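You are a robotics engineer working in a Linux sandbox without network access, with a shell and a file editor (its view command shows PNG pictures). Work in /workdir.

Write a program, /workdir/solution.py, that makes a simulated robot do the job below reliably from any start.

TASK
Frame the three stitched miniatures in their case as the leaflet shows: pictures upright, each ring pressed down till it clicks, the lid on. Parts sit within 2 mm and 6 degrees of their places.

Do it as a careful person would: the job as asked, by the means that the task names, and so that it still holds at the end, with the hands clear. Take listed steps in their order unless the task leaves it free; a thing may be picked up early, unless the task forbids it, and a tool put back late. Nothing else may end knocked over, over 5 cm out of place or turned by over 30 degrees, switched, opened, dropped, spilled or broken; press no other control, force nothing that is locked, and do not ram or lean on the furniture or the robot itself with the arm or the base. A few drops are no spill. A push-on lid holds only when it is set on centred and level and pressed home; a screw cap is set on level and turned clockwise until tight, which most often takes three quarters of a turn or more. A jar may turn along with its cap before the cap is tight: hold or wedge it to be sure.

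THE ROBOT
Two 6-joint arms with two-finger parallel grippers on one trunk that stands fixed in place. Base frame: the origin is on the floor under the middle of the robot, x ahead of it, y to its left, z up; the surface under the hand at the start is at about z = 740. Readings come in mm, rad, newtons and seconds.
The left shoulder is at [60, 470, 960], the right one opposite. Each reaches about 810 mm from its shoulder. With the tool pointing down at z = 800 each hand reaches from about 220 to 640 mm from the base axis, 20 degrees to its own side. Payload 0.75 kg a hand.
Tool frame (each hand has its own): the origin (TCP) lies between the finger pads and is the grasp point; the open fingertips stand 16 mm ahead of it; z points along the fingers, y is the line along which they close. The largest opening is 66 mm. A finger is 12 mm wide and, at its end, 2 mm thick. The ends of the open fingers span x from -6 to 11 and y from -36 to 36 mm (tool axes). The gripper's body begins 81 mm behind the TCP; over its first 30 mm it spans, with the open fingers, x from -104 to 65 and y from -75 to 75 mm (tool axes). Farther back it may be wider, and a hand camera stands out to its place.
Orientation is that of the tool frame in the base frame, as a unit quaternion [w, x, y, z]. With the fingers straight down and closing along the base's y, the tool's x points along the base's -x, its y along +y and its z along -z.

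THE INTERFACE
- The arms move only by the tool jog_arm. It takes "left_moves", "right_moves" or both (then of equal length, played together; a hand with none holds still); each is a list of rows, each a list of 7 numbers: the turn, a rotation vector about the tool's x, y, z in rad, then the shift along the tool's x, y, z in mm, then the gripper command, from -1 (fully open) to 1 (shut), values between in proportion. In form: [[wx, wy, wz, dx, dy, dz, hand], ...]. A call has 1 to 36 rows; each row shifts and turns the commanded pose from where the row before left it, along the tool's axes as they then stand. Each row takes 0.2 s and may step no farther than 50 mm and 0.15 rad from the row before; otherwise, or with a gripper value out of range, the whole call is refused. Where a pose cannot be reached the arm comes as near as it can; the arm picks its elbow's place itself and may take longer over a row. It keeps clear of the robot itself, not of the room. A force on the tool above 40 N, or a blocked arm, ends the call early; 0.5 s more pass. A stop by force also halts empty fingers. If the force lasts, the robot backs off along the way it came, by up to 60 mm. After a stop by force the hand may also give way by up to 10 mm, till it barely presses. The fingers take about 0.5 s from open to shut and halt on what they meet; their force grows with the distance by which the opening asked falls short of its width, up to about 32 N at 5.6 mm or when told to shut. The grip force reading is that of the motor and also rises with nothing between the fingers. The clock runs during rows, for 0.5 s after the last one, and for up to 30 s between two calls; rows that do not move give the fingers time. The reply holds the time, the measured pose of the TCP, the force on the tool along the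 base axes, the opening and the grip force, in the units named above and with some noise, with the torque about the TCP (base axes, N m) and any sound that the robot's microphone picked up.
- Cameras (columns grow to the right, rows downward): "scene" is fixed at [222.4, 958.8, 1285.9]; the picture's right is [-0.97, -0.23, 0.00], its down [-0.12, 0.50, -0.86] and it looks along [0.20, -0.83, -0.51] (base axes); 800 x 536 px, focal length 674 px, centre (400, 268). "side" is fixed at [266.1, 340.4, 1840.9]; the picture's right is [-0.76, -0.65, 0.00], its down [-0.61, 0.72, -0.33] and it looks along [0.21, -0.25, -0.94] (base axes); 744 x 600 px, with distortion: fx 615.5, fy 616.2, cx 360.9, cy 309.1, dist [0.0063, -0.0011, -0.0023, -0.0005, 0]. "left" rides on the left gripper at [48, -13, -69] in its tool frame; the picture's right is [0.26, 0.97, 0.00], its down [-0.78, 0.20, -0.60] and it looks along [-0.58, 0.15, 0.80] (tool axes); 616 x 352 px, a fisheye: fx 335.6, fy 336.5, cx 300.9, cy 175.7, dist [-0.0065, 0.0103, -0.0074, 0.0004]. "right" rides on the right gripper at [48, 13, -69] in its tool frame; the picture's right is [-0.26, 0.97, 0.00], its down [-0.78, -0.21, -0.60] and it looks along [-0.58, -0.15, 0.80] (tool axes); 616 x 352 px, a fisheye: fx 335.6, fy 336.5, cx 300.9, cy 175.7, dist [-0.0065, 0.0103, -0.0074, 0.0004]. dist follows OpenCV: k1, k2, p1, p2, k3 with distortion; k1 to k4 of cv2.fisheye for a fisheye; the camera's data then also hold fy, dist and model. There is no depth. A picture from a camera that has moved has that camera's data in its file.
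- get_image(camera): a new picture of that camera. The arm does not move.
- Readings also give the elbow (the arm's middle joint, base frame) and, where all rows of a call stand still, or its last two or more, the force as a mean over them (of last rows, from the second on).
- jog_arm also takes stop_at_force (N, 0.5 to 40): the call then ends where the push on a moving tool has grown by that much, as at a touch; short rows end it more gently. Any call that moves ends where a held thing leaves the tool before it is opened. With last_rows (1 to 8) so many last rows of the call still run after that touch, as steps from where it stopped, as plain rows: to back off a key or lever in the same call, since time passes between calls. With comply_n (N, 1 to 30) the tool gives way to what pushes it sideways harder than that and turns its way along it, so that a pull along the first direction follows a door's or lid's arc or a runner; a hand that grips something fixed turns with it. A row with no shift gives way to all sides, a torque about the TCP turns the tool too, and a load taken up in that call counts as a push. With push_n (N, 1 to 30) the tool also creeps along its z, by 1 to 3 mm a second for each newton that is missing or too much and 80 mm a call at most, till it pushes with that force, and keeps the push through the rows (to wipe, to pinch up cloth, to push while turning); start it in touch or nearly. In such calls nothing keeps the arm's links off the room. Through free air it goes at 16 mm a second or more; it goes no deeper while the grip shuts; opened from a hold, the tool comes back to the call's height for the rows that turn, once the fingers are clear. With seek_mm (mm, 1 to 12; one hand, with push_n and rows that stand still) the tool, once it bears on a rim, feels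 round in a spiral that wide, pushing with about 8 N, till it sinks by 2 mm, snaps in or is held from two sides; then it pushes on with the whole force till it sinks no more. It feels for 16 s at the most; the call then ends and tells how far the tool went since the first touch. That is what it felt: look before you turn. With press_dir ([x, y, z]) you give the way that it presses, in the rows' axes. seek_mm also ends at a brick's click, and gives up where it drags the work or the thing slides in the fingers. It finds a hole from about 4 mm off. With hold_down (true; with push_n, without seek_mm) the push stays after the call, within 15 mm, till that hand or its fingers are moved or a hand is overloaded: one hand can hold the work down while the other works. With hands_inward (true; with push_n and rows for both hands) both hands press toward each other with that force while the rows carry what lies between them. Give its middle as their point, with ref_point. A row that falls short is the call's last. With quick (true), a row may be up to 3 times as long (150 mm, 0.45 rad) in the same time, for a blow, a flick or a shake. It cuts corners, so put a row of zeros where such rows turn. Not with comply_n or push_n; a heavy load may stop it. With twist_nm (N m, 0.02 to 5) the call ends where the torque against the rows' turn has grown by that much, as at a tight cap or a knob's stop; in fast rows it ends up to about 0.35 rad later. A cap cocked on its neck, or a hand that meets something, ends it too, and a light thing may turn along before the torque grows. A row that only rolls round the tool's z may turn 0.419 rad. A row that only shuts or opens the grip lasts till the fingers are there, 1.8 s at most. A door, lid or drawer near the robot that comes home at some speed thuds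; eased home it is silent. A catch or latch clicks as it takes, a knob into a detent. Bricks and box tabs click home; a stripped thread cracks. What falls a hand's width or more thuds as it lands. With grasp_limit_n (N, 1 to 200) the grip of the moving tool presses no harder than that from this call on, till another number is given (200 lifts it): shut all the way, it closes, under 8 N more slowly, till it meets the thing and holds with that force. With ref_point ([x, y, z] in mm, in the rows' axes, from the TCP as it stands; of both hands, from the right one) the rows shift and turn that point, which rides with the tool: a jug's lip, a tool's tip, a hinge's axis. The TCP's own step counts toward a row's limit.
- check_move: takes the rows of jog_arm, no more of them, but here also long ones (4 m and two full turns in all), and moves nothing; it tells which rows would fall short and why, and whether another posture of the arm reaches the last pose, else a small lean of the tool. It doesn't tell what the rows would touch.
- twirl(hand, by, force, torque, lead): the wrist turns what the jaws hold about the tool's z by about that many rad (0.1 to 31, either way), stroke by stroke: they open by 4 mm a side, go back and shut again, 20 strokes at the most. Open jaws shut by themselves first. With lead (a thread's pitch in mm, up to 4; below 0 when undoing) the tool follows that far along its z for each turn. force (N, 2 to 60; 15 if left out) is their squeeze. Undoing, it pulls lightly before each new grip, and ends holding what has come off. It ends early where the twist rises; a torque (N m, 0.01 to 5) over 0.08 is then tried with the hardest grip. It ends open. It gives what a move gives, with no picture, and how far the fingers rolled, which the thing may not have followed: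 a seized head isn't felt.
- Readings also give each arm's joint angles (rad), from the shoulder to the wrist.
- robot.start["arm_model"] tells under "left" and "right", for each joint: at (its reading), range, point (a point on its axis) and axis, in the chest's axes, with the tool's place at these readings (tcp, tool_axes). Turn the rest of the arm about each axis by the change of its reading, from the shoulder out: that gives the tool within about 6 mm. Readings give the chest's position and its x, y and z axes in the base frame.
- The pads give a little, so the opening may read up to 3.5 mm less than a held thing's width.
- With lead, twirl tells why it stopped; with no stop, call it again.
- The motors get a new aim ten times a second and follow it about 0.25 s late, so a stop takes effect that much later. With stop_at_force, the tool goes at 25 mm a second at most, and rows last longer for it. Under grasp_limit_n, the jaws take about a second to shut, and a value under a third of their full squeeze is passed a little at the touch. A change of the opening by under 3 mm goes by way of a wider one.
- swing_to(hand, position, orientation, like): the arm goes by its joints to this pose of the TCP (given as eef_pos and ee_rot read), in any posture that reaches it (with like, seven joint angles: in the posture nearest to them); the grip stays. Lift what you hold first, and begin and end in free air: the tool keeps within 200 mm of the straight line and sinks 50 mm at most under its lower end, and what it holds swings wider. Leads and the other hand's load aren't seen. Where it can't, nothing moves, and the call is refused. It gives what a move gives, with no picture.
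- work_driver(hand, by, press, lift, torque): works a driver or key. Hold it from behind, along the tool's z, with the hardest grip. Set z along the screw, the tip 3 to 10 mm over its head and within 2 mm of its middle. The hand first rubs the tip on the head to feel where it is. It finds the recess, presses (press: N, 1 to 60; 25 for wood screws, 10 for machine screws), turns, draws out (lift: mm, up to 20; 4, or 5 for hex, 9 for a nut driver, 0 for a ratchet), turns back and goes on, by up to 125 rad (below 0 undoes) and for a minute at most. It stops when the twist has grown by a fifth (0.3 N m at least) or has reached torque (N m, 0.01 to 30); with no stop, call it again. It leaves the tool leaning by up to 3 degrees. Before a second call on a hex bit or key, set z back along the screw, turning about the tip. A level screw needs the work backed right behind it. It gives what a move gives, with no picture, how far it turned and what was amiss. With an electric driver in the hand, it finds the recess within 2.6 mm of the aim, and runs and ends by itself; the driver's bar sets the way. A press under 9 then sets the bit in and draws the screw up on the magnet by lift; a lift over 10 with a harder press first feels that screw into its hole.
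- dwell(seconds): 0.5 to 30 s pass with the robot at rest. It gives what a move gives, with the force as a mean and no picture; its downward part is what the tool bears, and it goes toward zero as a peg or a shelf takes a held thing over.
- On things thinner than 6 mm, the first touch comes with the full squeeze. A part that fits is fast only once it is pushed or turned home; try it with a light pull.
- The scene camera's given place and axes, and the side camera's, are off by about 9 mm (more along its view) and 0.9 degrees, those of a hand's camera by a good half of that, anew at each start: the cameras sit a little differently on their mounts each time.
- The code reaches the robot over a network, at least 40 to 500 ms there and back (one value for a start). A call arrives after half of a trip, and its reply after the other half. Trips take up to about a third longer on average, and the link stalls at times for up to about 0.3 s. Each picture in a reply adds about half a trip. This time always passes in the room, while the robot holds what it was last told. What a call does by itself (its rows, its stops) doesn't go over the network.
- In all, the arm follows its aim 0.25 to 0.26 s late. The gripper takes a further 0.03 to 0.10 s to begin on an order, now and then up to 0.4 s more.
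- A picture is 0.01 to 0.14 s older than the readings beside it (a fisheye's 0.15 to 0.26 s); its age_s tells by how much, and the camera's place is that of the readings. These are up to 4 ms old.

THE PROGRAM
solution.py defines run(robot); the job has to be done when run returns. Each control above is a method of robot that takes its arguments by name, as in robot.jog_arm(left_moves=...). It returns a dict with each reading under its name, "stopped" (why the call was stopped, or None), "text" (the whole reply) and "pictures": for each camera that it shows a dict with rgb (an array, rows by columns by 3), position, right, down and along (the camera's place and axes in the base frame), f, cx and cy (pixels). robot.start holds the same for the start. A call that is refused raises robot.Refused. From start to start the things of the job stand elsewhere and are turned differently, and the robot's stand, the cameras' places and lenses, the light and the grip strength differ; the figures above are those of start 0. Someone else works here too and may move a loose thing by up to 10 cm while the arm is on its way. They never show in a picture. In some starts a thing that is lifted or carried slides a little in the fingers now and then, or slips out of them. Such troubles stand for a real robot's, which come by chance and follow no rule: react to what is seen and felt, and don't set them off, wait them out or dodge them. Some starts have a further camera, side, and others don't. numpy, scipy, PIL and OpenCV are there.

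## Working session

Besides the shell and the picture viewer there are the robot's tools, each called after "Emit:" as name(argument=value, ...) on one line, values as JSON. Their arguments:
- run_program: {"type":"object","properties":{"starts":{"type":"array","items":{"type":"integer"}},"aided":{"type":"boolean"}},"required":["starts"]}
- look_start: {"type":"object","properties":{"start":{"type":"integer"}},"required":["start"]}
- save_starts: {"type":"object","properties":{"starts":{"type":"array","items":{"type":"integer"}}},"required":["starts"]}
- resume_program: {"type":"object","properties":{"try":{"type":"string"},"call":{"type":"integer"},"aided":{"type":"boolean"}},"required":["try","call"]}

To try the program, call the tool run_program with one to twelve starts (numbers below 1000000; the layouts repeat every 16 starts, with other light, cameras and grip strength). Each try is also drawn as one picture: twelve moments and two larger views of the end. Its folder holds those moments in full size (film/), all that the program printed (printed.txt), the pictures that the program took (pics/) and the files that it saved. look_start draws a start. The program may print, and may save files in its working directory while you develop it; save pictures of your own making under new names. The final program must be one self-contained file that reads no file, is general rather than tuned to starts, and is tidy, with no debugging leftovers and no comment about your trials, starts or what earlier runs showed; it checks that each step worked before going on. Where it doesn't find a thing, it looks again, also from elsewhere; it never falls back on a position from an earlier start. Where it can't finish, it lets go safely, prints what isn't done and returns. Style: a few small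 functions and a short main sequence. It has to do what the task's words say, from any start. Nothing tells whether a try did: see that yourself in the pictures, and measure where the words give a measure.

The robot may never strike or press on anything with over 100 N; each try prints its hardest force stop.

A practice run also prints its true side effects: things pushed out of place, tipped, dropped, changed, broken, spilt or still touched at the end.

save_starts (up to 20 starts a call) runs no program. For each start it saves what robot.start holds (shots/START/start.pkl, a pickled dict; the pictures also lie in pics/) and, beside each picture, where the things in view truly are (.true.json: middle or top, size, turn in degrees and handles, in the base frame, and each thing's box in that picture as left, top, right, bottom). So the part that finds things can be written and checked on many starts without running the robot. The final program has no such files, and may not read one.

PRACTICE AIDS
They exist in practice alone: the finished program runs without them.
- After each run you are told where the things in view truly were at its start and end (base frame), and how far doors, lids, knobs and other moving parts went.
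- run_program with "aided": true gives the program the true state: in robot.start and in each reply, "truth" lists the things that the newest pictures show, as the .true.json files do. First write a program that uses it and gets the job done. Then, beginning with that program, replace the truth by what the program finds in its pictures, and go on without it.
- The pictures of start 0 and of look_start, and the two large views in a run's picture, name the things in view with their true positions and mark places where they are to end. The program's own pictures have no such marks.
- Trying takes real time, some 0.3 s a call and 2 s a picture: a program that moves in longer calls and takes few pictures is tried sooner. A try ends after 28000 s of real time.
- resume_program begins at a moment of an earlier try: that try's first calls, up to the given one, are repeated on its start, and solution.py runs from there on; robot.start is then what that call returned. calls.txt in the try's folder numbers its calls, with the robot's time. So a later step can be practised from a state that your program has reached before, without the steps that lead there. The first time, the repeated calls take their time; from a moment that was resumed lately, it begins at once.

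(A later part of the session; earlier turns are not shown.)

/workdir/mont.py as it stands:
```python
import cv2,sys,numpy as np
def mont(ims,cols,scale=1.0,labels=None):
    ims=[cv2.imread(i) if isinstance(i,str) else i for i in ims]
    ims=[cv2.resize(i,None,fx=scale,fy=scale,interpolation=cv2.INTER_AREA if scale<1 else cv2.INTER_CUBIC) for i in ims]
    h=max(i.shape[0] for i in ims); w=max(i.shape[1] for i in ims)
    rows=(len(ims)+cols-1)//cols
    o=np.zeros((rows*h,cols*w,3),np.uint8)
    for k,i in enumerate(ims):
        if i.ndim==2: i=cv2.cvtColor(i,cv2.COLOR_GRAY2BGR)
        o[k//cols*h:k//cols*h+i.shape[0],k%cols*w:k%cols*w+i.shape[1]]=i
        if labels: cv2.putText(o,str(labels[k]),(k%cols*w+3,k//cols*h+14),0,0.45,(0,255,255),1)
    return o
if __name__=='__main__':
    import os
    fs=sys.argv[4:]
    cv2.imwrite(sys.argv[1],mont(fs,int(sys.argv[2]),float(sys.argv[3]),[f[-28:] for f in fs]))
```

```bash
cd /workdir && cat src/d_find.py src/e_plan.py
```

```text
# ---------------------------------------------------------------- looking

NOT_SEEN = "it is not to be seen lying face up"
BODY = np.array([[x, y, z] for x, z, wide in (
    (17, -20, 51), (-15, -20, 51), (30, -46, 64), (-28, -55, 64), (25, -79, 75), (-25, -79, 75),
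    (42, -63, 25), (58, -72, 25), (68, -86, 25), (-65, -110, 24), (-104, -98, 24), (-118, -125, 24),
) for y in np.linspace(-wide, wide, wide // 7)])    # outmost points of the hand, in the tool's frame


def plane(xs, ys, z, gap=2):
    x, y = np.mgrid[xs[0]:xs[1]:gap, ys[0]:ys[1]:gap]
    return np.stack([x, y, 0.0 * x + z], -1)


def clearance(tools, points, parts=()):
    """How high the lowest of these points of the tool stands over what lies below it."""
    places = points @ np.swapaxes(tools[..., :3, :3], -1, -2) + tools[..., None, :3, 3]
    return (places[..., 2] - ground(places, parts)).min(-1)


def look_at(arm, spot, distance, swing=0, lean=0, roll=0):
    """Takes a picture with the spot above the fingers, from as near to that stance as may be."""
    tools = []
    for further, more in sorted(product(range(0, 300, 30), range(0, 45, 6)), key=lambda o: o[0] + 4 * o[1]):
        tool = pointing(arm.bearing(spot)[0] + swing * DEG, min(lean + more, 45) * DEG) @ turn(z=roll * DEG)
        sight = apply(tool @ arm.mount, unit(np.array([0, -0.22, 1])) * (distance + further))
        tools.append(shift(*spot - sight) @ tool)
    tools = np.array(tools)
    fine = (arm.strain(tools) < 0.3) & (clearance(tools, BODY) > 72) & ((tools @ TIP)[:, 2, 3] > 68)
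    if not fine.any():
        raise Setback("there is no way to look there")
    arm.travel(tools[fine.argmax()])
    return arm.look()


def spot_case(view, parts=()):
    """Fits the case where the view shows the most of its red velvet."""
    grid = plane((-170, 190), (-350, 350), VELVET_TOP)
    red = view.colours(grid) @ [0, 1, -1]
    red = cv2.blur(np.where(view.shows(view.pixels(grid)), red, np.median(red)), (104, 38))
    x, y, _ = grid.reshape(-1, 3)[red.argmax()]
    guesses = [pose(x, y, z, 0, 0, yaw * DEG) for yaw in range(-30, 31, 3) for z in (-15, 0, 15)]
    fit = view.find(partial(filled_case_edges, parts), guesses + [np.eye(4)], (30, 30, 20, 4, 4, 4), 24, 6)
    fit = view.find(partial(board_edges, parts), [fit.pose], (30, 30, 20, 4, 4, 4), 0)
    dbg.draw(view, partial(board_edges, parts), fit, "spot")  #DBG
    return fit


def calibrate(arm):
    """Finds the case, then learns the arm's errors by looking at it in many postures."""
    arm.anchor()
    arm.learn_mount()
    for y, distance in product((0, 150, -150), (340, 280)):
        view = look_at(arm, np.array([0, y, 0]), distance, lean=5)
        fit = spot_case(view)
        if fit.score > 0.4:
            arm.learn_joints(view, fit)
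            mat = apply(fit.pose, plane((-110, 190), (-300, 300), 0, 10))
            arm.mat_colour = np.median(view.colours(mat[view.shows(view.pixels(mat))]), 0)
            break
    else:
        raise Setback("the case is not to be seen")
    for distance, swing, lean, roll in ((250, 0, 0, 0), (220, 50, 20, 45), (220, -50, 20, -45), (190, 0, 30, 0),
                                        (200, 0, 10, 80), (170, 0, 5, 35), (170, 0, 5, -35), (200, 0, 10, -80)):
        with suppress(Setback):
            view = look_at(arm, np.array([0, 30 * arm.sign, VELVET_TOP]), distance, swing, lean, roll)
            guesses = [turn(z=yaw * DEG) for yaw in (-2, 0, 2)]
            fit = view.find(partial(board_edges, ()), guesses, (15, 15, 15, 3, 3, 3), 24)
            dbg.draw(view, partial(board_edges, ()), fit, "cal")  #DBG
            if fit.score > 0.35:
                arm.learn_joints(view, fit)
    if len(arm.sightings) < 4:
        raise Setback(f"the {arm.side} hand sees the case too badly")
    arm.park()


def round_spots(view, z, radii, least):
    """Places at height z that have edges on all sides, at a distance between the radii."""
    grid = plane((-290, 250), (-620, 620), z, 1.5)
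    pixels = view.pixels(grid)
    near = view.shows(pixels) & (unit(view.eye - grid)[..., 2] > 0.55)
    maps, reach = np.minimum(edge_maps(sample(view.image, pixels), 0.9), 0.5) * near, round(radii[1] / 1.5)
    sides = []
    for k in range(24):
        kernel = np.zeros((2 * reach + 1,) * 2, np.uint8)
        way = np.array([np.cos(k * np.pi / 12), np.sin(k * np.pi / 12)]) / 1.5
        cv2.line(kernel, *[np.round(reach + r * way).astype(int) for r in radii], 1)
        sides.append(cv2.dilate(maps[k % 12], kernel, borderValue=0))
    closed = cv2.GaussianBlur(2 * np.mean(sides, 0), (0, 0), reach / 10)
    peaks = (closed == cv2.dilate(closed, np.ones((21, 21)))) & (closed > least) & (ground(grid) < 20)
    return grid[peaks][np.argsort(-closed[peaks])]


def fit_lying(view, part, spot, others, reach=14):
    """Fits a part that lies, turned any way, up to reach mm from a spot."""
    guesses = [rest @ turn(z=yaw) for rest in resting_poses(part, spot, others) for yaw in part.yaws()]
    pixels = 2 * round(reach * view.focal[0] / norm(view.eye - spot) / 2)
    return view.find(part.edges, guesses, (15, 15, 1.5, 3, 3, 20), pixels)


class Bench:
    """The arms, and what is known of the parts."""

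    def __init__(self, robot):
        self.arms, self.parts = [Arm(robot, "left"), Arm(robot, "right")], kit()

    def others(self, part=None):
        return [other for other in self.parts if other is not part and other.pose is not None]

    def placed(self):
        return [part for part in self.parts if part.done]

    def use(self, arm):
        for other in self.arms:
            if other is not arm:
                other.park()
        return arm

    def nearest_arm(self, spot):
        return min(self.arms, key=lambda arm: arm.bearing(spot)[1])

    def look_at(self, spot, distance, **stance):
        return look_at(self.use(self.nearest_arm(spot)), np.asarray(spot), distance, **stance)

    def follow_case(self):
        """Looks whether the case has been moved, and if so takes the frame of reference along."""
        fit = spot_case(self.look_at((0, 0, VELVET_TOP), 280, lean=5), self.placed())
        dbg.log("CASE", fit.score, fit.pose)  #DBG
        yaw = yaw_of(fit.pose)
        if fit.score > 0.45 and norm([*fit.pose[:2, 3], 100 * yaw]) > 3:
            for arm in self.arms:
                arm.errors[:3] = apply(turn(z=-yaw) @ shift(*-fit.pose[:2, 3]), arm.errors[:3])
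                arm.errors[3] -= yaw

    def identify(self, view, spot, parts):
        """The parts that may lie at a spot, with their fits; the likeliest comes first."""
        below = [other for other in self.others() if other.done or other not in parts]
        fits = [(fit_lying(view, part, spot, below), part) for part in parts]
        fits = [(fit, part) for fit, part in fits if fit.score > 0.4 and part.colour_fits(view, fit.pose)]
        fits.sort(key=lambda pair: -pair[0].score)
        dbg.log("identify", spot, *[f"{p.name} {f.score:.2f}" for f, p in fits[:3]], *[x for f, p in fits[:1] for x in (f.pose, dbg.true(p.name), getattr(p, "col", ""))])  #DBG
        [dbg.draw(view, p.edges, f, p.name) for f, p in fits[:1]]  #DBG
        return fits

    def close_view(self, spot, part, **stance):
        return self.look_at(spot, 230 if part.kind == "lid" else 175, lean=4, **stance)

    def examine(self, view, spot, parts):
        """Notes which of the parts a close view shows at a spot."""
        for fit, part in self.identify(view, spot, parts)[:1]:
            if fit.score > part.least_score + 0.07:
                part.pose = fit.pose

    def loose(self, lid):
        return [part for part in self.parts if not part.done and (part.kind == "lid") == lid]

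    def take_stock(self, view):
        """Notes the parts that a view shows, looking closer where it leaves a doubt."""
        for z, radii, parts in ((44, (6, 12), self.loose(True)), (6, (17, 31), self.loose(False))):
            for spot in round_spots(view, z, radii, 0.88):
                known = [other.pose[:3, 3] + [0, 0, 6] for other in self.others()]
                sight = unit(spot - view.eye)
                if all(part.pose is not None for part in parts) or any(
                        norm(np.cross(place - view.eye, sight)) < 27 for place in known):
                    continue
                fits = self.identify(view, spot, parts)
                if fits and fits[0][0].score > max([0.5] + [fit.score for fit, _ in fits[1:]]) + 0.1:
                    fits[0][1].pose = fits[0][0].pose
                elif fits and fits[0][0].score > 0.48:
                    self.examine(self.close_view(spot, parts[0]), spot, parts)

    def search(self, wanted, near):
        """Looks over the board and the table, outward from a spot, till the parts are found."""
        spots = sorted(product((-150, 0, 140), range(-440, 441, 176), [0]), key=lambda s: norm(np.subtract(s, near)))
        for (distance, swing), spot in product(((270, 0), (210, 30)), spots):
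            if all(part.pose is not None for part in wanted):
                return
            with suppress(Setback):
                view = self.look_at(spot, distance, swing=swing, lean=-6)
                dbg.tag("survey")  #DBG
                self.take_stock(view)

    def find(self, part):
        """Makes sure where a part lies now."""
        last, part.pose = part.pose, None
        spot = np.zeros(3) if last is None else apply(last, [0, 0, 6])
        for roll in () if last is None else (0, 60):
            if part.pose is None:
                view = self.close_view(spot, part, roll=roll)
                fit = view.find(part.upper_edges, [last], (5, 5, 4, 5, 5, 6), 16)
                dbg.log("refind", fit.score, fit.pose)  #DBG
                if fit.score > 0.68 and BASE.holds(spot):
                    part.pose = fit.pose
                else:
                    self.examine(view, spot, self.loose(part.kind == "lid"))
        if part.pose is None:
            self.search([part], spot)
        if part.pose is None:
            raise Setback(NOT_SEEN)


# ---------------------------------------------------------------- choosing a grip

Plan = namedtuple("Plan", "cost arm grip goal")
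STEADY_BEND = 1.15      # an arm with a straighter elbow stops less exactly


@cache
def grips(part):
    """The tool's poses, in a part's frame, for pinching its sides, and how awkward each is."""
    heading, lean = np.array(list(product(range(0, 360, 15), [*range(-30, 40, 5), *range(40, 53, 3)]))).T * DEG
    poses = [shift(z=part.pinch + 2.3 * abs(np.sin(b))) @ pointing(a, b)
             @ inv(TIP @ shift(1.1 + np.clip(13 * b, -3.5, 3.5))) for a, b in zip(heading, lean)]
    is_round = part.handle.power == 2 and np.ptp(part.handle.half) == 0
    askew = 0.3 * (part.kind == "lid") * np.sin(heading) ** 2 if is_round else 4 * np.sqrt(abs(np.sin(2 * heading)))
    return np.array(poses), (lean / np.where(lean < 0, 0.4, 0.6)) ** 2 + askew


def span(part, grip):
    """A part's width between the fingers."""
    return 2 / norm(unit(grip[:2, 1]) / part.handle.half, part.handle.power)


def crowding(tools, width, others):
    """By how much the open hand, in these poses, lacks room."""
    fingers = np.array([[x, side * (width / 2 + out), z] for x in (-2, 10) for side in (-1, 1)
                        for out, z in ((3, 16.4), (9, 16.4), (13, 8), (20, -8))])
    return sum(np.maximum(0.5 - clearance(tools, fingers, others), 0)
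               + np.maximum(11 - clearance(tools, BODY, others), 0) / 2)


def best_plan(bench, part, start, goals, limit=20):
    """The arm and the grip that take a part from start to one of the goals most easily."""
    (held, awkward), plans = grips(part), []
    failures = sum(abs(start @ held - tool)[:, :3, :3].max((1, 2)) < 0.3 for tool in part.grips_tried)
    awkward = awkward * (2 if BASE.holds(goals[0][:3, 3]) else 1) + 0.7 * failures
    for arm in bench.arms:
        taking = awkward + arm.strain(start @ held, STEADY_BEND - 0.1)
        can = taking < limit
        for goal in goals if can.any() else ():
            costs = taking[can] + arm.strain(goal @ held[can], STEADY_BEND)
            plans += [Plan(cost, arm, grip, goal) for cost, grip in zip(costs, held[can])]
    best = Plan(99, None, None, None)
    for plan in sorted(plans, key=lambda plan: plan.cost):
        if plan.cost >= min(best.cost, limit):
            break
        tools = np.array([start, shift(z=2.5) @ plan.goal]) @ plan.grip
        cost = plan.cost + crowding(tools, span(part, plan.grip), bench.others(part))
        best = min(best, plan._replace(cost=cost), key=lambda plan: plan.cost)
    return best


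def turned(at, ways):
    return [at @ turn(z=2 * np.pi * k / ways) for k in range(ways)]


def stopovers(bench, part):
    """Free, level poses in which a part can be put down on its way; the handiest come first."""
    start, home, room = part.pose[:3, 3], part.home[:3, 3], np.vstack([part.underside(), part.underside(9)])

    def detour(spot):
        stretch = max(bench.nearest_arm(end).bearing(spot)[1] for end in (start, home))
        return 4 * max(stretch, 560) + norm(start[:2] - spot) + norm(home[:2] - spot)
    for spot in sorted(product((-185, -165, -87, -40, 20, 85), range(-440, 441, 40)), key=detour):
        for at in turned(shift(*spot), 8):
            heights = ground(apply(at, room), bench.others(part))
            if np.ptp(heights) == 0 and heights[0] <= 0:
                yield shift(z=heights[0]) @ at


def choose_plan(bench, part):
    """Straight to its home if one grip serves; else to a stopover, for another grip or hand."""
    homes = turned(part.home, min(part.ways, 12))
    plan = best_plan(bench, part, part.pose, homes)
    for rank, stop in enumerate(stopovers(bench, part)):
        toll = 1.4 + 0.02 * rank
        if toll >= plan.cost:
            break
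        first = best_plan(bench, part, part.pose, [stop], plan.cost - toll)
        cost = toll + first.cost + best_plan(bench, part, stop, homes, plan.cost - toll - first.cost).cost
        plan = min(plan, first._replace(cost=cost), key=lambda plan: plan.cost)
    if plan.cost > 15:
        raise Setback("no hand can get at it")
    dbg.log("PLAN", part.name, plan.arm.side, plan.cost, "lean", np.degrees(np.arcsin(-plan.grip[2, 0])), plan.goal)  #DBG
    return plan
```

```bash
cd /workdir && cat src/f_work.py src/z_main.py; cat build.py
```

```text
# ---------------------------------------------------------------- handling a part

SHOULDER = np.eye(6)[1]


def sight(arm, view, part, guesses, reach, sunk=False):
    """Fits a part that is close to the hand; it may have swivelled between the fingertips."""
    model, tip = part.upper_edges if sunk else part.edges, arm.tool @ TIP
    for angles in ((0, -5, 5), range(-24, 25, 6)):
        swivelled = [tip @ turn(y=angle * DEG) @ inv(tip) @ at for at in guesses for angle in angles]
        fit = view.find(model, swivelled, (5, 5, 3, 4, 4, 4), reach, len(angles))
        if fit.score > 0.7:
            break
    dbg.draw(view, model, fit, part.name)  #DBG
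    dbg.tag("sight", part.name, guesses[0], fit.pose, fit.score)  #DBG
    dbg.sc = fit.score  #DBG
    if fit.score < part.least_score:
        raise Setback("it is not where it should be")
    part.pose = fit.pose
    return fit.pose


def sight_flat(view, part, case):
    """Corrects the pose of a part that should lie flat in the case. Tells whether it may do so."""
    level, centred = (shift(*at[:2, 3], part.home[2, 3]) @ turn(z=yaw_of(part.pose)) for at in (part.pose, part.home))
    fit = view.find(part.upper_edges, [case @ level, case @ centred], (1, 1, 0.05, 0.05, 0.05, 1), 4)
    dbg.draw(view, part.upper_edges, fit, part.name)  #DBG
    dbg.flat = (fit.score, fit.length, inv(case) @ fit.pose)  #DBG
    part.pose = inv(case) @ fit.pose if fit.score > 0.5 else level
    return fit.score > 0.35 or fit.length < 45


def sight_case(bench, view):
    """The case's pose in a view."""
    model = partial(filled_case_edges, bench.placed())
    fit = view.find(model, [np.eye(4)], (2.5, 2.5, 1.2, 0.5, 0.5, 0.7), 20)
    dbg.draw(view, model, fit, "case")  #DBG
    dbg.tag("case", fit.pose, fit.score)  #DBG
    dbg.case, dbg.flat = (fit.score, fit.pose), ()  #DBG
    if fit.score < 0.4:
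        raise Setback("the case is not where it was")
    return fit.pose


def pick(plan, part):
    """Takes hold of a part, checking its place in the fingers before they close."""
    arm, width = plan.arm, span(part, plan.grip)

    def close_enough(slack=1, axes=3):
        miss = (inv(part.pose) @ arm.tool @ TIP - plan.grip @ TIP)[:3, 3]
        return all(abs(miss / [1.3, 1.3, 0.6 + 0.1 * (part.height - 8)])[:axes] < slack)
    part.grips_tried.append(part.pose @ plan.grip)
    arm.anchor()
    arm.opening = min(max(width + 13, 40), 66)
    arm.travel(part.pose @ plan.grip @ shift(z=-32))
    sight(arm, arm.look(), part, [part.pose], 24)
    dbg.log("pre", dbg.sc, part.pose, dbg.true(part.name))  #DBG
    arm.settle(shift(z=15) @ part.pose @ plan.grip, partial(close_enough, 2, 2))
    sight(arm, arm.look(), part, [part.pose], 10)
    dbg.log("over", dbg.sc, part.pose, (inv(part.pose) @ arm.tool @ TIP - plan.grip @ TIP)[:3, 3])  #DBG
    for slack in (1.5, 1.5, 2, 2.5):
        arm.settle(part.pose @ plan.grip, close_enough)
        sight(arm, arm.look(), part, [part.pose], 10)
        dbg.log("at", dbg.sc, part.pose, (inv(part.pose) @ arm.tool @ TIP - plan.grip @ TIP)[:3, 3])  #DBG
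        if close_enough(slack):
            break
    else:
        raise Setback("the fingers do not get round it")
    arm.grip(0)
    held = inv(arm.tool) @ part.pose
    dbg.log("width", arm.width, width, dbg.r[arm.side + "_gripper_force"])  #DBG
    if abs(arm.width + 1.5 - width) > 5:
        let_go(arm)
        raise Setback("the fingers missed it")
    arm.move(shift(z=15) @ arm.tool, pace=8)
    part.pose = arm.tool @ held
    sight(arm, arm.look(), part, [part.pose], 16)
    dbg.log("held", dbg.sc, plan.grip @ inv(arm.tool) @ part.pose, arm.width)  #DBG


def carry(bench, arm, part, goal):
    """Takes a held part to a pose, no higher than what lies on the way demands."""
    held = inv(arm.tool) @ part.pose
    load = np.vstack([BODY, apply(held, part.underside()), apply(held, part.underside(10))])
    for height in range(10, 130, 6):
        ends = [shift(z=max(0, height - at[2, 3])) @ at @ inv(held) for at in (part.pose, goal)]
        tools = np.array([arm.true_pose(q, arm.errors) for q in arm.between(*ends, 10)])
        if clearance(tools, load, bench.others(part)).min() > 11.5:
            break
    try:
        arm.move(*ends, goal @ inv(held), pace=20)
    finally:
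        part.pose = arm.tool @ held


def let_go(arm):
    """Eases off, opens the fingers and draws them up."""
    arm.lead = np.zeros(6)
    arm.follow([inverse(arm.read)])
    arm.grip(arm.width + 12)
    arm.move(shift(z=8) @ arm.tool, shift(z=8) @ arm.tool @ shift(z=-22), pace=8)
    arm.grip(66)


def set_down(bench, arm, part, goal):
    carry(bench, arm, part, shift(z=12) @ goal)
    with suppress(Setback):
        sight(arm, arm.look(), part, [part.pose], 16)
    arm.move(shift(z=-2) @ goal @ inv(part.pose) @ arm.tool, pace=4)
    part.pose = goal
    let_go(arm)


class Seating:
    """Brings a held part home, going by pictures that show both."""

    def __init__(self, bench, plan, part):
        self.bench, self.arm, self.part, self.home = bench, plan.arm, part, plan.goal
        self.held, self.goal = inv(plan.arm.tool) @ part.pose, plan.goal

    def measure(self):
        arm, part, view = self.arm, self.part, self.arm.look()
        sunk = self.miss()[2] < part.depth
        self.held = inv(arm.tool) @ sight(arm, view, part, [arm.tool @ self.held], 16, sunk)
        view = view.without(part.bodies())
        case = sight_case(self.bench, view)
        if part.base and not sight_flat(view, part.base, case) and self.miss()[2] > part.depth + 1.5:
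            part.base.done = False
            raise Setback(f"the {part.base.name} does not lie ready for it")
        self.goal = case @ (part.base.offset() if part.base else np.eye(4)) @ self.home
        dbg.log("  M", sys._getframe(1).f_code.co_name, dbg.sc, np.r_[self.miss()[:3], self.miss()[3:] / DEG], "p%.1f" % apply(inv(self.held), [[x, y * arm.width / 2, 16.35] for x in (-0.5, 10.5) for y in (-1, 1)])[:, 2].min(), "F", np.array(arm.force), "case", *dbg.case, *dbg.flat, dbg.true(part.name))  #DBG

    def miss(self):
        """The part's shift and turn from its home."""
        at = self.arm.tool @ self.held
        return np.r_[(at - self.goal)[:3, 3], vector_of(at @ inv(self.goal))[3:]]

    def is_in(self):
        """Whether it has sunk on all sides, or has begun to sink right in the middle."""
        aside, up, depth = norm(self.miss()[:2]), self.miss()[2], self.part.depth
        highest = self.part.highest(inv(self.goal) @ self.arm.tool @ self.held)
        return aside < 2.5 and highest < 0.8 * depth or aside < 0.4 and up < 0.8 * depth and highest < depth

    def line_up(self):
        """Holds it just over its home, so that lowering the shoulder alone takes it in."""
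        arm = self.arm
        for slack in (0.45, 0.6, 0.9):
            entry = shift(z=self.part.depth) @ self.goal
            if arm.strain(entry @ inv(self.held), STEADY_BEND) > 4:
                raise Setback("it has slipped in the fingers")
            hover = arm.true_pose(arm.joints_for(entry @ inv(self.held)) - 0.007 * SHOULDER, arm.errors)
            fall = (hover @ self.held - entry)[:3, 3]

            def close_enough(more=0):
                miss = self.miss()[:3] - [0, 0, self.part.depth]
                return norm(miss - fall * miss[2] / fall[2]) < slack + more and 0.7 - more < miss[2] < 8 + more
            arm.settle(hover, close_enough)
            self.measure()
            if close_enough(0.3):
                break
        if not close_enough(3):
            raise Setback("it does not get over its home")
        return 0.007 * SHOULDER * (self.miss()[2] - self.part.depth + 0.5) / fall[2]

    def enter(self):
        """Lowers it lightly; where it catches on the rim, slides it toward the middle."""
        arm, down = self.arm, self.line_up()
        arm.lead *= SHOULDER
        arm.follow(inverse(arm.read) + np.outer([0.3, 0.6, 1], down))
        arm.nudge(self.held, np.outer([0.5, 1], [0, 0, -2, 0]))
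        self.measure()
        for _ in range(4):
            if self.is_in():
                break
            x, y, _, _, _, yaw = -self.miss()
            way, shares = unit(np.array([x, y])), np.linspace(0, 1, 17)[1:]
            arm.nudge(self.held, np.outer(shares, [x + 0.7 * way[0], y + 0.7 * way[1], -0.7, yaw])
                      + np.outer(np.sin(4 * np.pi * shares), [-0.8 * way[1], 0.8 * way[0], 0, 0]))
            self.measure()
        return self.is_in()

    def press(self):
        """Lowers it the rest of the way, and presses a ring or the lid home."""
        arm, part = self.arm, self.part
        force = 25 if part.has_to_click else 12 if part.kind == "lid" else 0
        arm.nudge(self.held, np.outer(np.linspace(0.2, 1, 5), [0, 0, -self.miss()[2], 0]))
        dbg.log("  home", self.miss()[:3], np.array(arm.force))  #DBG
        for _ in range(12 if force else 0):
            if arm.snaps or arm.force[2] > force:
                break
            arm.nudge(self.held, [[0.7, 0, -0.5, 0], [0, 0.7, -1, 0], [-0.7, 0, -1.5, 0], [0, -0.7, -2, 0], [0, 0, -2, 0]])
            dbg.log("  press", self.miss()[:3], np.array(arm.force))  #DBG
        self.measure()  #DBG


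def seat(bench, plan, part):
    """Takes a held part to its home, works it in and lets go."""
    arm, arm.snaps = plan.arm, 0
    carry(bench, arm, part, shift(z=part.depth + 12) @ plan.goal)
    seating = Seating(bench, plan, part)
    try:
        seating.measure()
        if not any(seating.enter() for _ in range(3)):
            raise Setback("it does not go in")
        seating.press()
    finally:
        part.pose = arm.tool @ seating.held
        if arm.snaps and part.has_to_click:
            part.join()
    let_go(arm)


def lies_right(bench, arm, view, part):
    """Whether a view shows a part flat in its home and turned the right way."""
    home = part.nearest_home()
    sight(arm, view, part, [part.pose, home], 12, True)
    case = sight_case(bench, view.without(part.bodies()))
    part.pose = inv(case) @ part.pose
    miss = inv(home) @ part.pose
    dbg.log("RELEASED", part.name, dbg.sc, miss, "hi", part.highest(miss), dbg.true(part.name))  #DBG
    if norm(miss[:2, 3]) > 3 or not -3 < part.highest(miss) < 1.3 + part.height / 13:
        return False
    seen = sight_flat(view, part, case)
    miss = inv(home) @ part.pose
    dbg.log("   FLAT", *dbg.flat[:2], miss)  #DBG
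    return seen and norm(miss[:2, 3]) < 1.8 and abs(yaw_of(miss)) < 3.2 * DEG


def is_home(bench, part):
    """Whether two views out of three, from different sides, show that a part lies right."""
    spot, votes = part.home[:3, 3], []
    for roll in (0, 70, -70) if norm(part.pose[:3, 3] - spot) < 8 and not part.has_to_click else ():
        if votes not in ([True] * 2, [False] * 2):
            votes.append(lies_right(bench, bench.nearest_arm(spot), bench.close_view(spot, part, roll=roll), part))
    return sum(votes) >= 2


def advance(bench, part):
    """Takes a part to its home, or to a stopover on the way. Tells whether it is home."""
    bench.find(part)
    if is_home(bench, part):
        return True
    plan = choose_plan(bench, part)
    arm = bench.use(plan.arm)
    pick(plan, part)
    if not BASE.holds(plan.goal[:3, 3]):
        set_down(bench, arm, part, plan.goal)
        part.grips_tried.clear()
        return False
    seat(bench, plan, part)
    return lies_right(bench, arm, arm.look(), part) and not part.has_to_click


def recover(bench, part):
    """Lays aside what a hand still holds, frees the hands and looks after the case."""
    for arm in bench.arms:
        with suppress(Setback):
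            if arm.opening == 0 and arm.width > 8:
                grip, stops = inv(part.pose) @ arm.tool, np.array([*stopovers(bench, part), part.home])
                costs = arm.strain(stops @ grip, STEADY_BEND) + 0.02 * np.arange(len(stops))
                costs += np.maximum(11 - clearance(stops @ grip, BODY, bench.others(part)), 0)
                set_down(bench, arm, part, stops[costs.argmin()])
        with suppress(Setback):
            if arm.opening == 0 or (arm.tool @ TIP)[2, 3] < 65 and arm.opening < 66:
                let_go(arm)
    with suppress(Setback):
        bench.follow_case()


def put_in(bench, part):
    """Tries till a part is seen to be home, and so is what it rests on."""
    part.done, troubles = False, ["it does not lie right"]
    for _ in range(12):
        if part.base and not part.base.done:
            put_in(bench, part.base)
        try:
            part.done = advance(bench, part)
        except Setback as setback:
            dbg.log("SETBACK", setback)  #DBG
            troubles.append(str(setback))
            recover(bench, part)
        if part.done:
            return
        if troubles.count(NOT_SEEN) == 3:
            break
    raise Setback(f"{part.name}: {troubles[-1]}")


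def run(robot):
    dbg.start(robot, globals())  #DBG
    bench = Bench(robot)
    try:
        for arm in bench.arms:
            arm.park()
        for arm in bench.arms:
            calibrate(arm)
        bench.search(bench.parts, (0, -5000, 0))
        *contents, lid = bench.parts
        for part in contents:
            put_in(bench, part)
        for ring in contents[-3:-1]:    # a last look at the frames that were closed earlier
            put_in(bench, ring)
        put_in(bench, lid)
        print("The three miniatures are framed and the lid is on.")
    except Setback as setback:
        print(f"Stopped ({setback}). Not in place:", ", ".join(part.name for part in bench.parts if not part.done))
    for arm in bench.arms:
        with suppress(Setback):
            arm.park()
    dbg.finish()  #DBG
import sys,glob
src=''.join(open(f).read() for f in sorted(glob.glob('/workdir/src/*.py')))
dev=src.replace('\nDEG =','\nimport sys; sys.path.insert(0,"/workdir/dev")\nfrom dbg import dbg\nDEG =',1)
open('/workdir/dev/sol.py','w').write(dev)
a=sys.argv[1:]
if a==['final']: out=''.join(l for l in src.splitlines(True) if '#DBG' not in l)
elif a==['lib']: out=None
else: out=dev+''.join('\n\n'+open(f).read() for f in a)
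compile(out or dev,'s','exec')
if out: open('/workdir/solution.py','w').write(out)
import subprocess; subprocess.run(['python3','/workdir/lint.py','/workdir/solution.py' if out else '/workdir/dev/sol.py'])
```

```bash
cd /workdir && grep -n -i "NOTE\|out of reach" runs/023_start21/log.txt | cut -c1-500 | head -30; cat dev/dbg.py
```

```text
188: 593  408 c196 v68 NOTE right hand out of reach, approached as far as the arm can: row 22 (row 22: the arm would meet the robot's body; short by 4.0 mm and 0.0 rad)
189: 593  408 c196 v68 SETBACK a pose was out of reach
202: 629  444 c211 v72 NOTE right hand out of reach, approached as far as the arm can: row 4 (row 4: the arm would meet the robot's body; short by 3.0 mm and 0.0 rad)
203: 629  444 c211 v72 SETBACK a pose was out of reach
216: 661  478 c226 v76 NOTE right hand out of reach, approached as far as the arm can: row 1 (row 1: the arm would meet the robot's body; short by 3.0 mm and 0.0 rad)
217: 661  478 c226 v76 SETBACK a pose was out of reach
227: 693  512 c239 v79 NOTE right hand out of reach, approached as far as the arm can: row 1 (row 1: the arm would meet the robot's body; short by 16.0 mm and 0.017 rad)
228: 693  512 c239 v79 SETBACK a pose was out of reach
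238: 730  547 c252 v82 NOTE right hand out of reach, approached as far as the arm can: row 5 (row 5: the arm would meet the robot's body; short by 5.0 mm and 0.0 rad)
239: 730  547 c252 v82 SETBACK a pose was out of reach
252: 765  587 c268 v86 NOTE right hand out of reach, approached as far as the arm can: row 4 (row 4: the arm would meet the robot's body; short by 6.0 mm and 0.0 rad)
253: 765  587 c268 v86 SETBACK a pose was out of reach
266: 804  623 c283 v90 NOTE right hand out of reach, approached as far as the arm can: row 1 (row 1: the arm would meet the robot's body; short by 3.0 mm and 0.0 rad)
267: 804  623 c283 v90 SETBACK a pose was out of reach
483:1341 1062 c535 v165 NOTE heard: snap
516:1431 1131 c574 v176 NOTE heard: snap
549:1504 1185 c607 v187 NOTE heard: snap
import numpy as np, cv2, pickle, sys, os, time
sys.path.insert(0,'/workdir')
from mont import mont
from scipy.spatial.transform import Rotation
cv2.setNumThreads(1)
np.set_printoptions(precision=2,suppress=True,linewidth=250)
def paint(v,items,scale=1,gamma=0.7,crop=None):
    im=cv2.resize((255*(np.clip(v.rgb[...,::-1],0,255)/255)**gamma).astype(np.uint8),None,fx=scale,fy=scale,interpolation=cv2.INTER_CUBIC)
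    for it in items:
        for x in v.trace(it[0],it[1])[1]:
            x=(x+0.5)*scale-0.5;cv2.circle(im,(int(x[0]*16),int(x[1]*16)),9,it[2] if len(it)>2 else(255,0,0),-1,cv2.LINE_AA,4)
    if crop:
        c=v.pixels(items[0][1][:3,3]+[0,0,5])*scale;im=cv2.getRectSubPix(im,(int(crop*scale),)*2,(round(c[0]),round(c[1])))
    return im
def fmt(x):
    if isinstance(x,np.ndarray) and x.shape==(4,4): x=np.r_[x[:3,3],Rotation.from_matrix(x[:3,:3]).as_euler('XYZ',degrees=True)]
    if isinstance(x,np.ndarray): return '['+' '.join('%.1f'%v for v in x.ravel())+']'
    return '%.2f'%x if isinstance(x,(float,np.floating)) else str(x)
def short(n): return n.replace(' frame','').replace(' miniature','').replace('case lid','lid')
class Dbg:
    f=None;truth={}
    def start(s,robot,g):
        s.f=open('log.txt','w');s.views=[];s.t0=time.time();s.T=0;s.g=g;os.makedirs('o',exist_ok=True);s.truth={};s.seen(robot.start);s.im=None;s.vf=open('views.pkl','wb');s.calls=0;s.jf=open('joints.pkl','wb')
        gi=robot.get_image
        def get_image(**k):
            r=gi(**k);s.seen(r);s.pic=r['pictures'][k['camera']];s.calls+=1;return r
        try: robot.get_image=get_image
        except Exception as e: print(e)
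    def seen(s,r):
        for t in r.get('truth') or []: s.truth[short(t['name'])]=t
    def true(s,n):
        if n not in s.truth: return ''
        t=s.truth[n];c=s.truth['miniature case']['centre'];return 'TRUE'+fmt(np.r_[np.subtract(t['centre'],[c[0],c[1],748.6+t['size'][2]/2]),t['tilt'],(t['yaw']+270)%360-180])
    def log(s,*a):
        if s.f: print('%4d %4d c%d v%d'%(time.time()-s.t0,s.T,s.calls,len(s.views)-1),*map(fmt,a),file=s.f,flush=True)
    def reply(s,arm,r):
        s.T=r['time_s'];s.calls+=1;s.r=r;n=[l for l in r['text'].split('\n') if l and not l.startswith(('stops so far','left_','right_','chest','time','left joints','right joints'))]
        if n: s.log('NOTE',*n)
        I=s.g['inverse'];pickle.dump(dict(c=s.calls,t=s.T,side=arm.side,aim=I(arm.aim),read=I(arm.read),q=np.array(r[arm.side+'_joint angles'] if arm.side+'_joint angles' in r else r[arm.side+'_joint_angles']),F=r[arm.side+'_force'],M=r[arm.side+'_torque'],w=arm.width,lead=arm.lead,trim=arm.trim,course=arm.course,fn=sys._getframe(3).f_code.co_name,tag=getattr(s,'label',None)),s.jf);s.jf.flush()
    def view(s,arm,v):
        v.id=len(s.views);s.views.append(1);s.im=None
        p=dict(s.pic);p['rgb']=cv2.imencode('.png',p['rgb'])[1]
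        pickle.dump(dict(id=v.id,side=arm.side,pic=p,camera=v.camera,tool=arm.tool,width=arm.width,truth=dict(s.truth),white=getattr(v,'white',0)),s.vf);s.vf.flush()
    def tag(s,*t):
        if s.f: pickle.dump(dict(id=len(s.views)-1,tag=t),s.vf);s.vf.flush()
    def draw(s,v,model,fit,txt=''):
        if not s.f: return
        if s.im is None: s.im=paint(v,[],1.5);s.k=0
        col=[(255,0,0),(0,255,0),(0,0,255),(255,0,255)][s.k%4];s.k+=1
        for x in v.trace(model,fit.pose)[1]:
            x=(x+0.5)*1.5-0.5;cv2.circle(s.im,(int(x[0]*16),int(x[1]*16)),9,col,-1,cv2.LINE_AA,4)
        cv2.putText(s.im,'v%d %s %.2f'%(v.id,txt,fit.score),(5,540-18*s.k),0,0.55,(0,255,255),1);cv2.imwrite('o/%03d.jpg'%v.id,s.im)
    def save(s,bench,name,**extra):
        if not s.f: return
        os.makedirs('ck',exist_ok=True)
        pickle.dump(dict(arms=[{k:v for k,v in a.__dict__.items() if k!='robot'} for a in bench.arms],parts=[{k:v for k,v in p.__dict__.items() if k in('pose','done')} for p in bench.parts],truth=s.truth,extra=extra),open('ck/%d.pkl'%s.calls,'wb'));s.log('CK',name)
    def restore(s,bench,run,call):
        d=pickle.load(open(f'/workdir/runs/{run}/ck/{call}.pkl','rb'))
        for a,x in zip(bench.arms+bench.parts,d['arms']+d['parts']): a.__dict__.update(x)
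        s.truth={**d['truth'],**s.truth};return d['extra']
    def hook(s,*a): pass
    def finish(s): s.log('END cpu',time.process_time())
dbg=Dbg()
def views(d,S,sel=None):
    out={}
    with open(d+'/views.pkl','rb') as f:
        while 1:
            try: x=pickle.load(f)
            except Exception: break
            if 'tag' in x: out[x['id']]['tags'].append(x['tag'])
            else: out[x['id']]=x;x['tags']=[]
    for x in out.values():
        if sel is None or (x['id'] in sel if not isinstance(sel,str) else any(t[0]==sel for t in x['tags'])):
            p=dict(x['pic']);p['rgb']=cv2.imdecode(p['rgb'],1)
            v=S.View(p,x['camera']).without(S.apply(x['tool'],b) for b in S.finger_bodies(x['width']));v.x=x;v.id=x['id'];v.white=x['white'];yield v

def joints(d):
    out=[]
    with open(d+'/joints.pkl','rb') as f:
        while 1:
            try: out.append(pickle.load(f))
            except Exception: return out
def plot(series,w=400,h=260,title='',xr=None,yr=None):
    im=np.full((h,w,3),255,np.uint8);X=np.concatenate([s[0] for s in series]);Y=np.concatenate([s[1] for s in series])
    x0,x1=xr or (X.min(),X.max());y0,y1=yr or (Y.min(),Y.max())
    for k,(x,y) in enumerate(series):
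        p=np.c_[10+(np.array(x)-x0)/(x1-x0+1e-9)*(w-20),h-10-(np.array(y)-y0)/(y1-y0+1e-9)*(h-30)].round().astype(np.int32);c=[(200,0,0),(0,0,220),(0,150,0),(150,0,150),(0,140,200),(0,0,0)][k%6]
        cv2.polylines(im,[p],False,c,1,cv2.LINE_AA);[cv2.circle(im,tuple(map(int,q)),2,c,-1) for q in p]
    cv2.putText(im,'%s x%.0f..%.0f y%.0f..%.0f'%(title,x0,x1,y0,y1),(3,13),0,0.42,(0,0,0),1);cv2.rectangle(im,(0,0),(w,h),(160,160,160));return im
```

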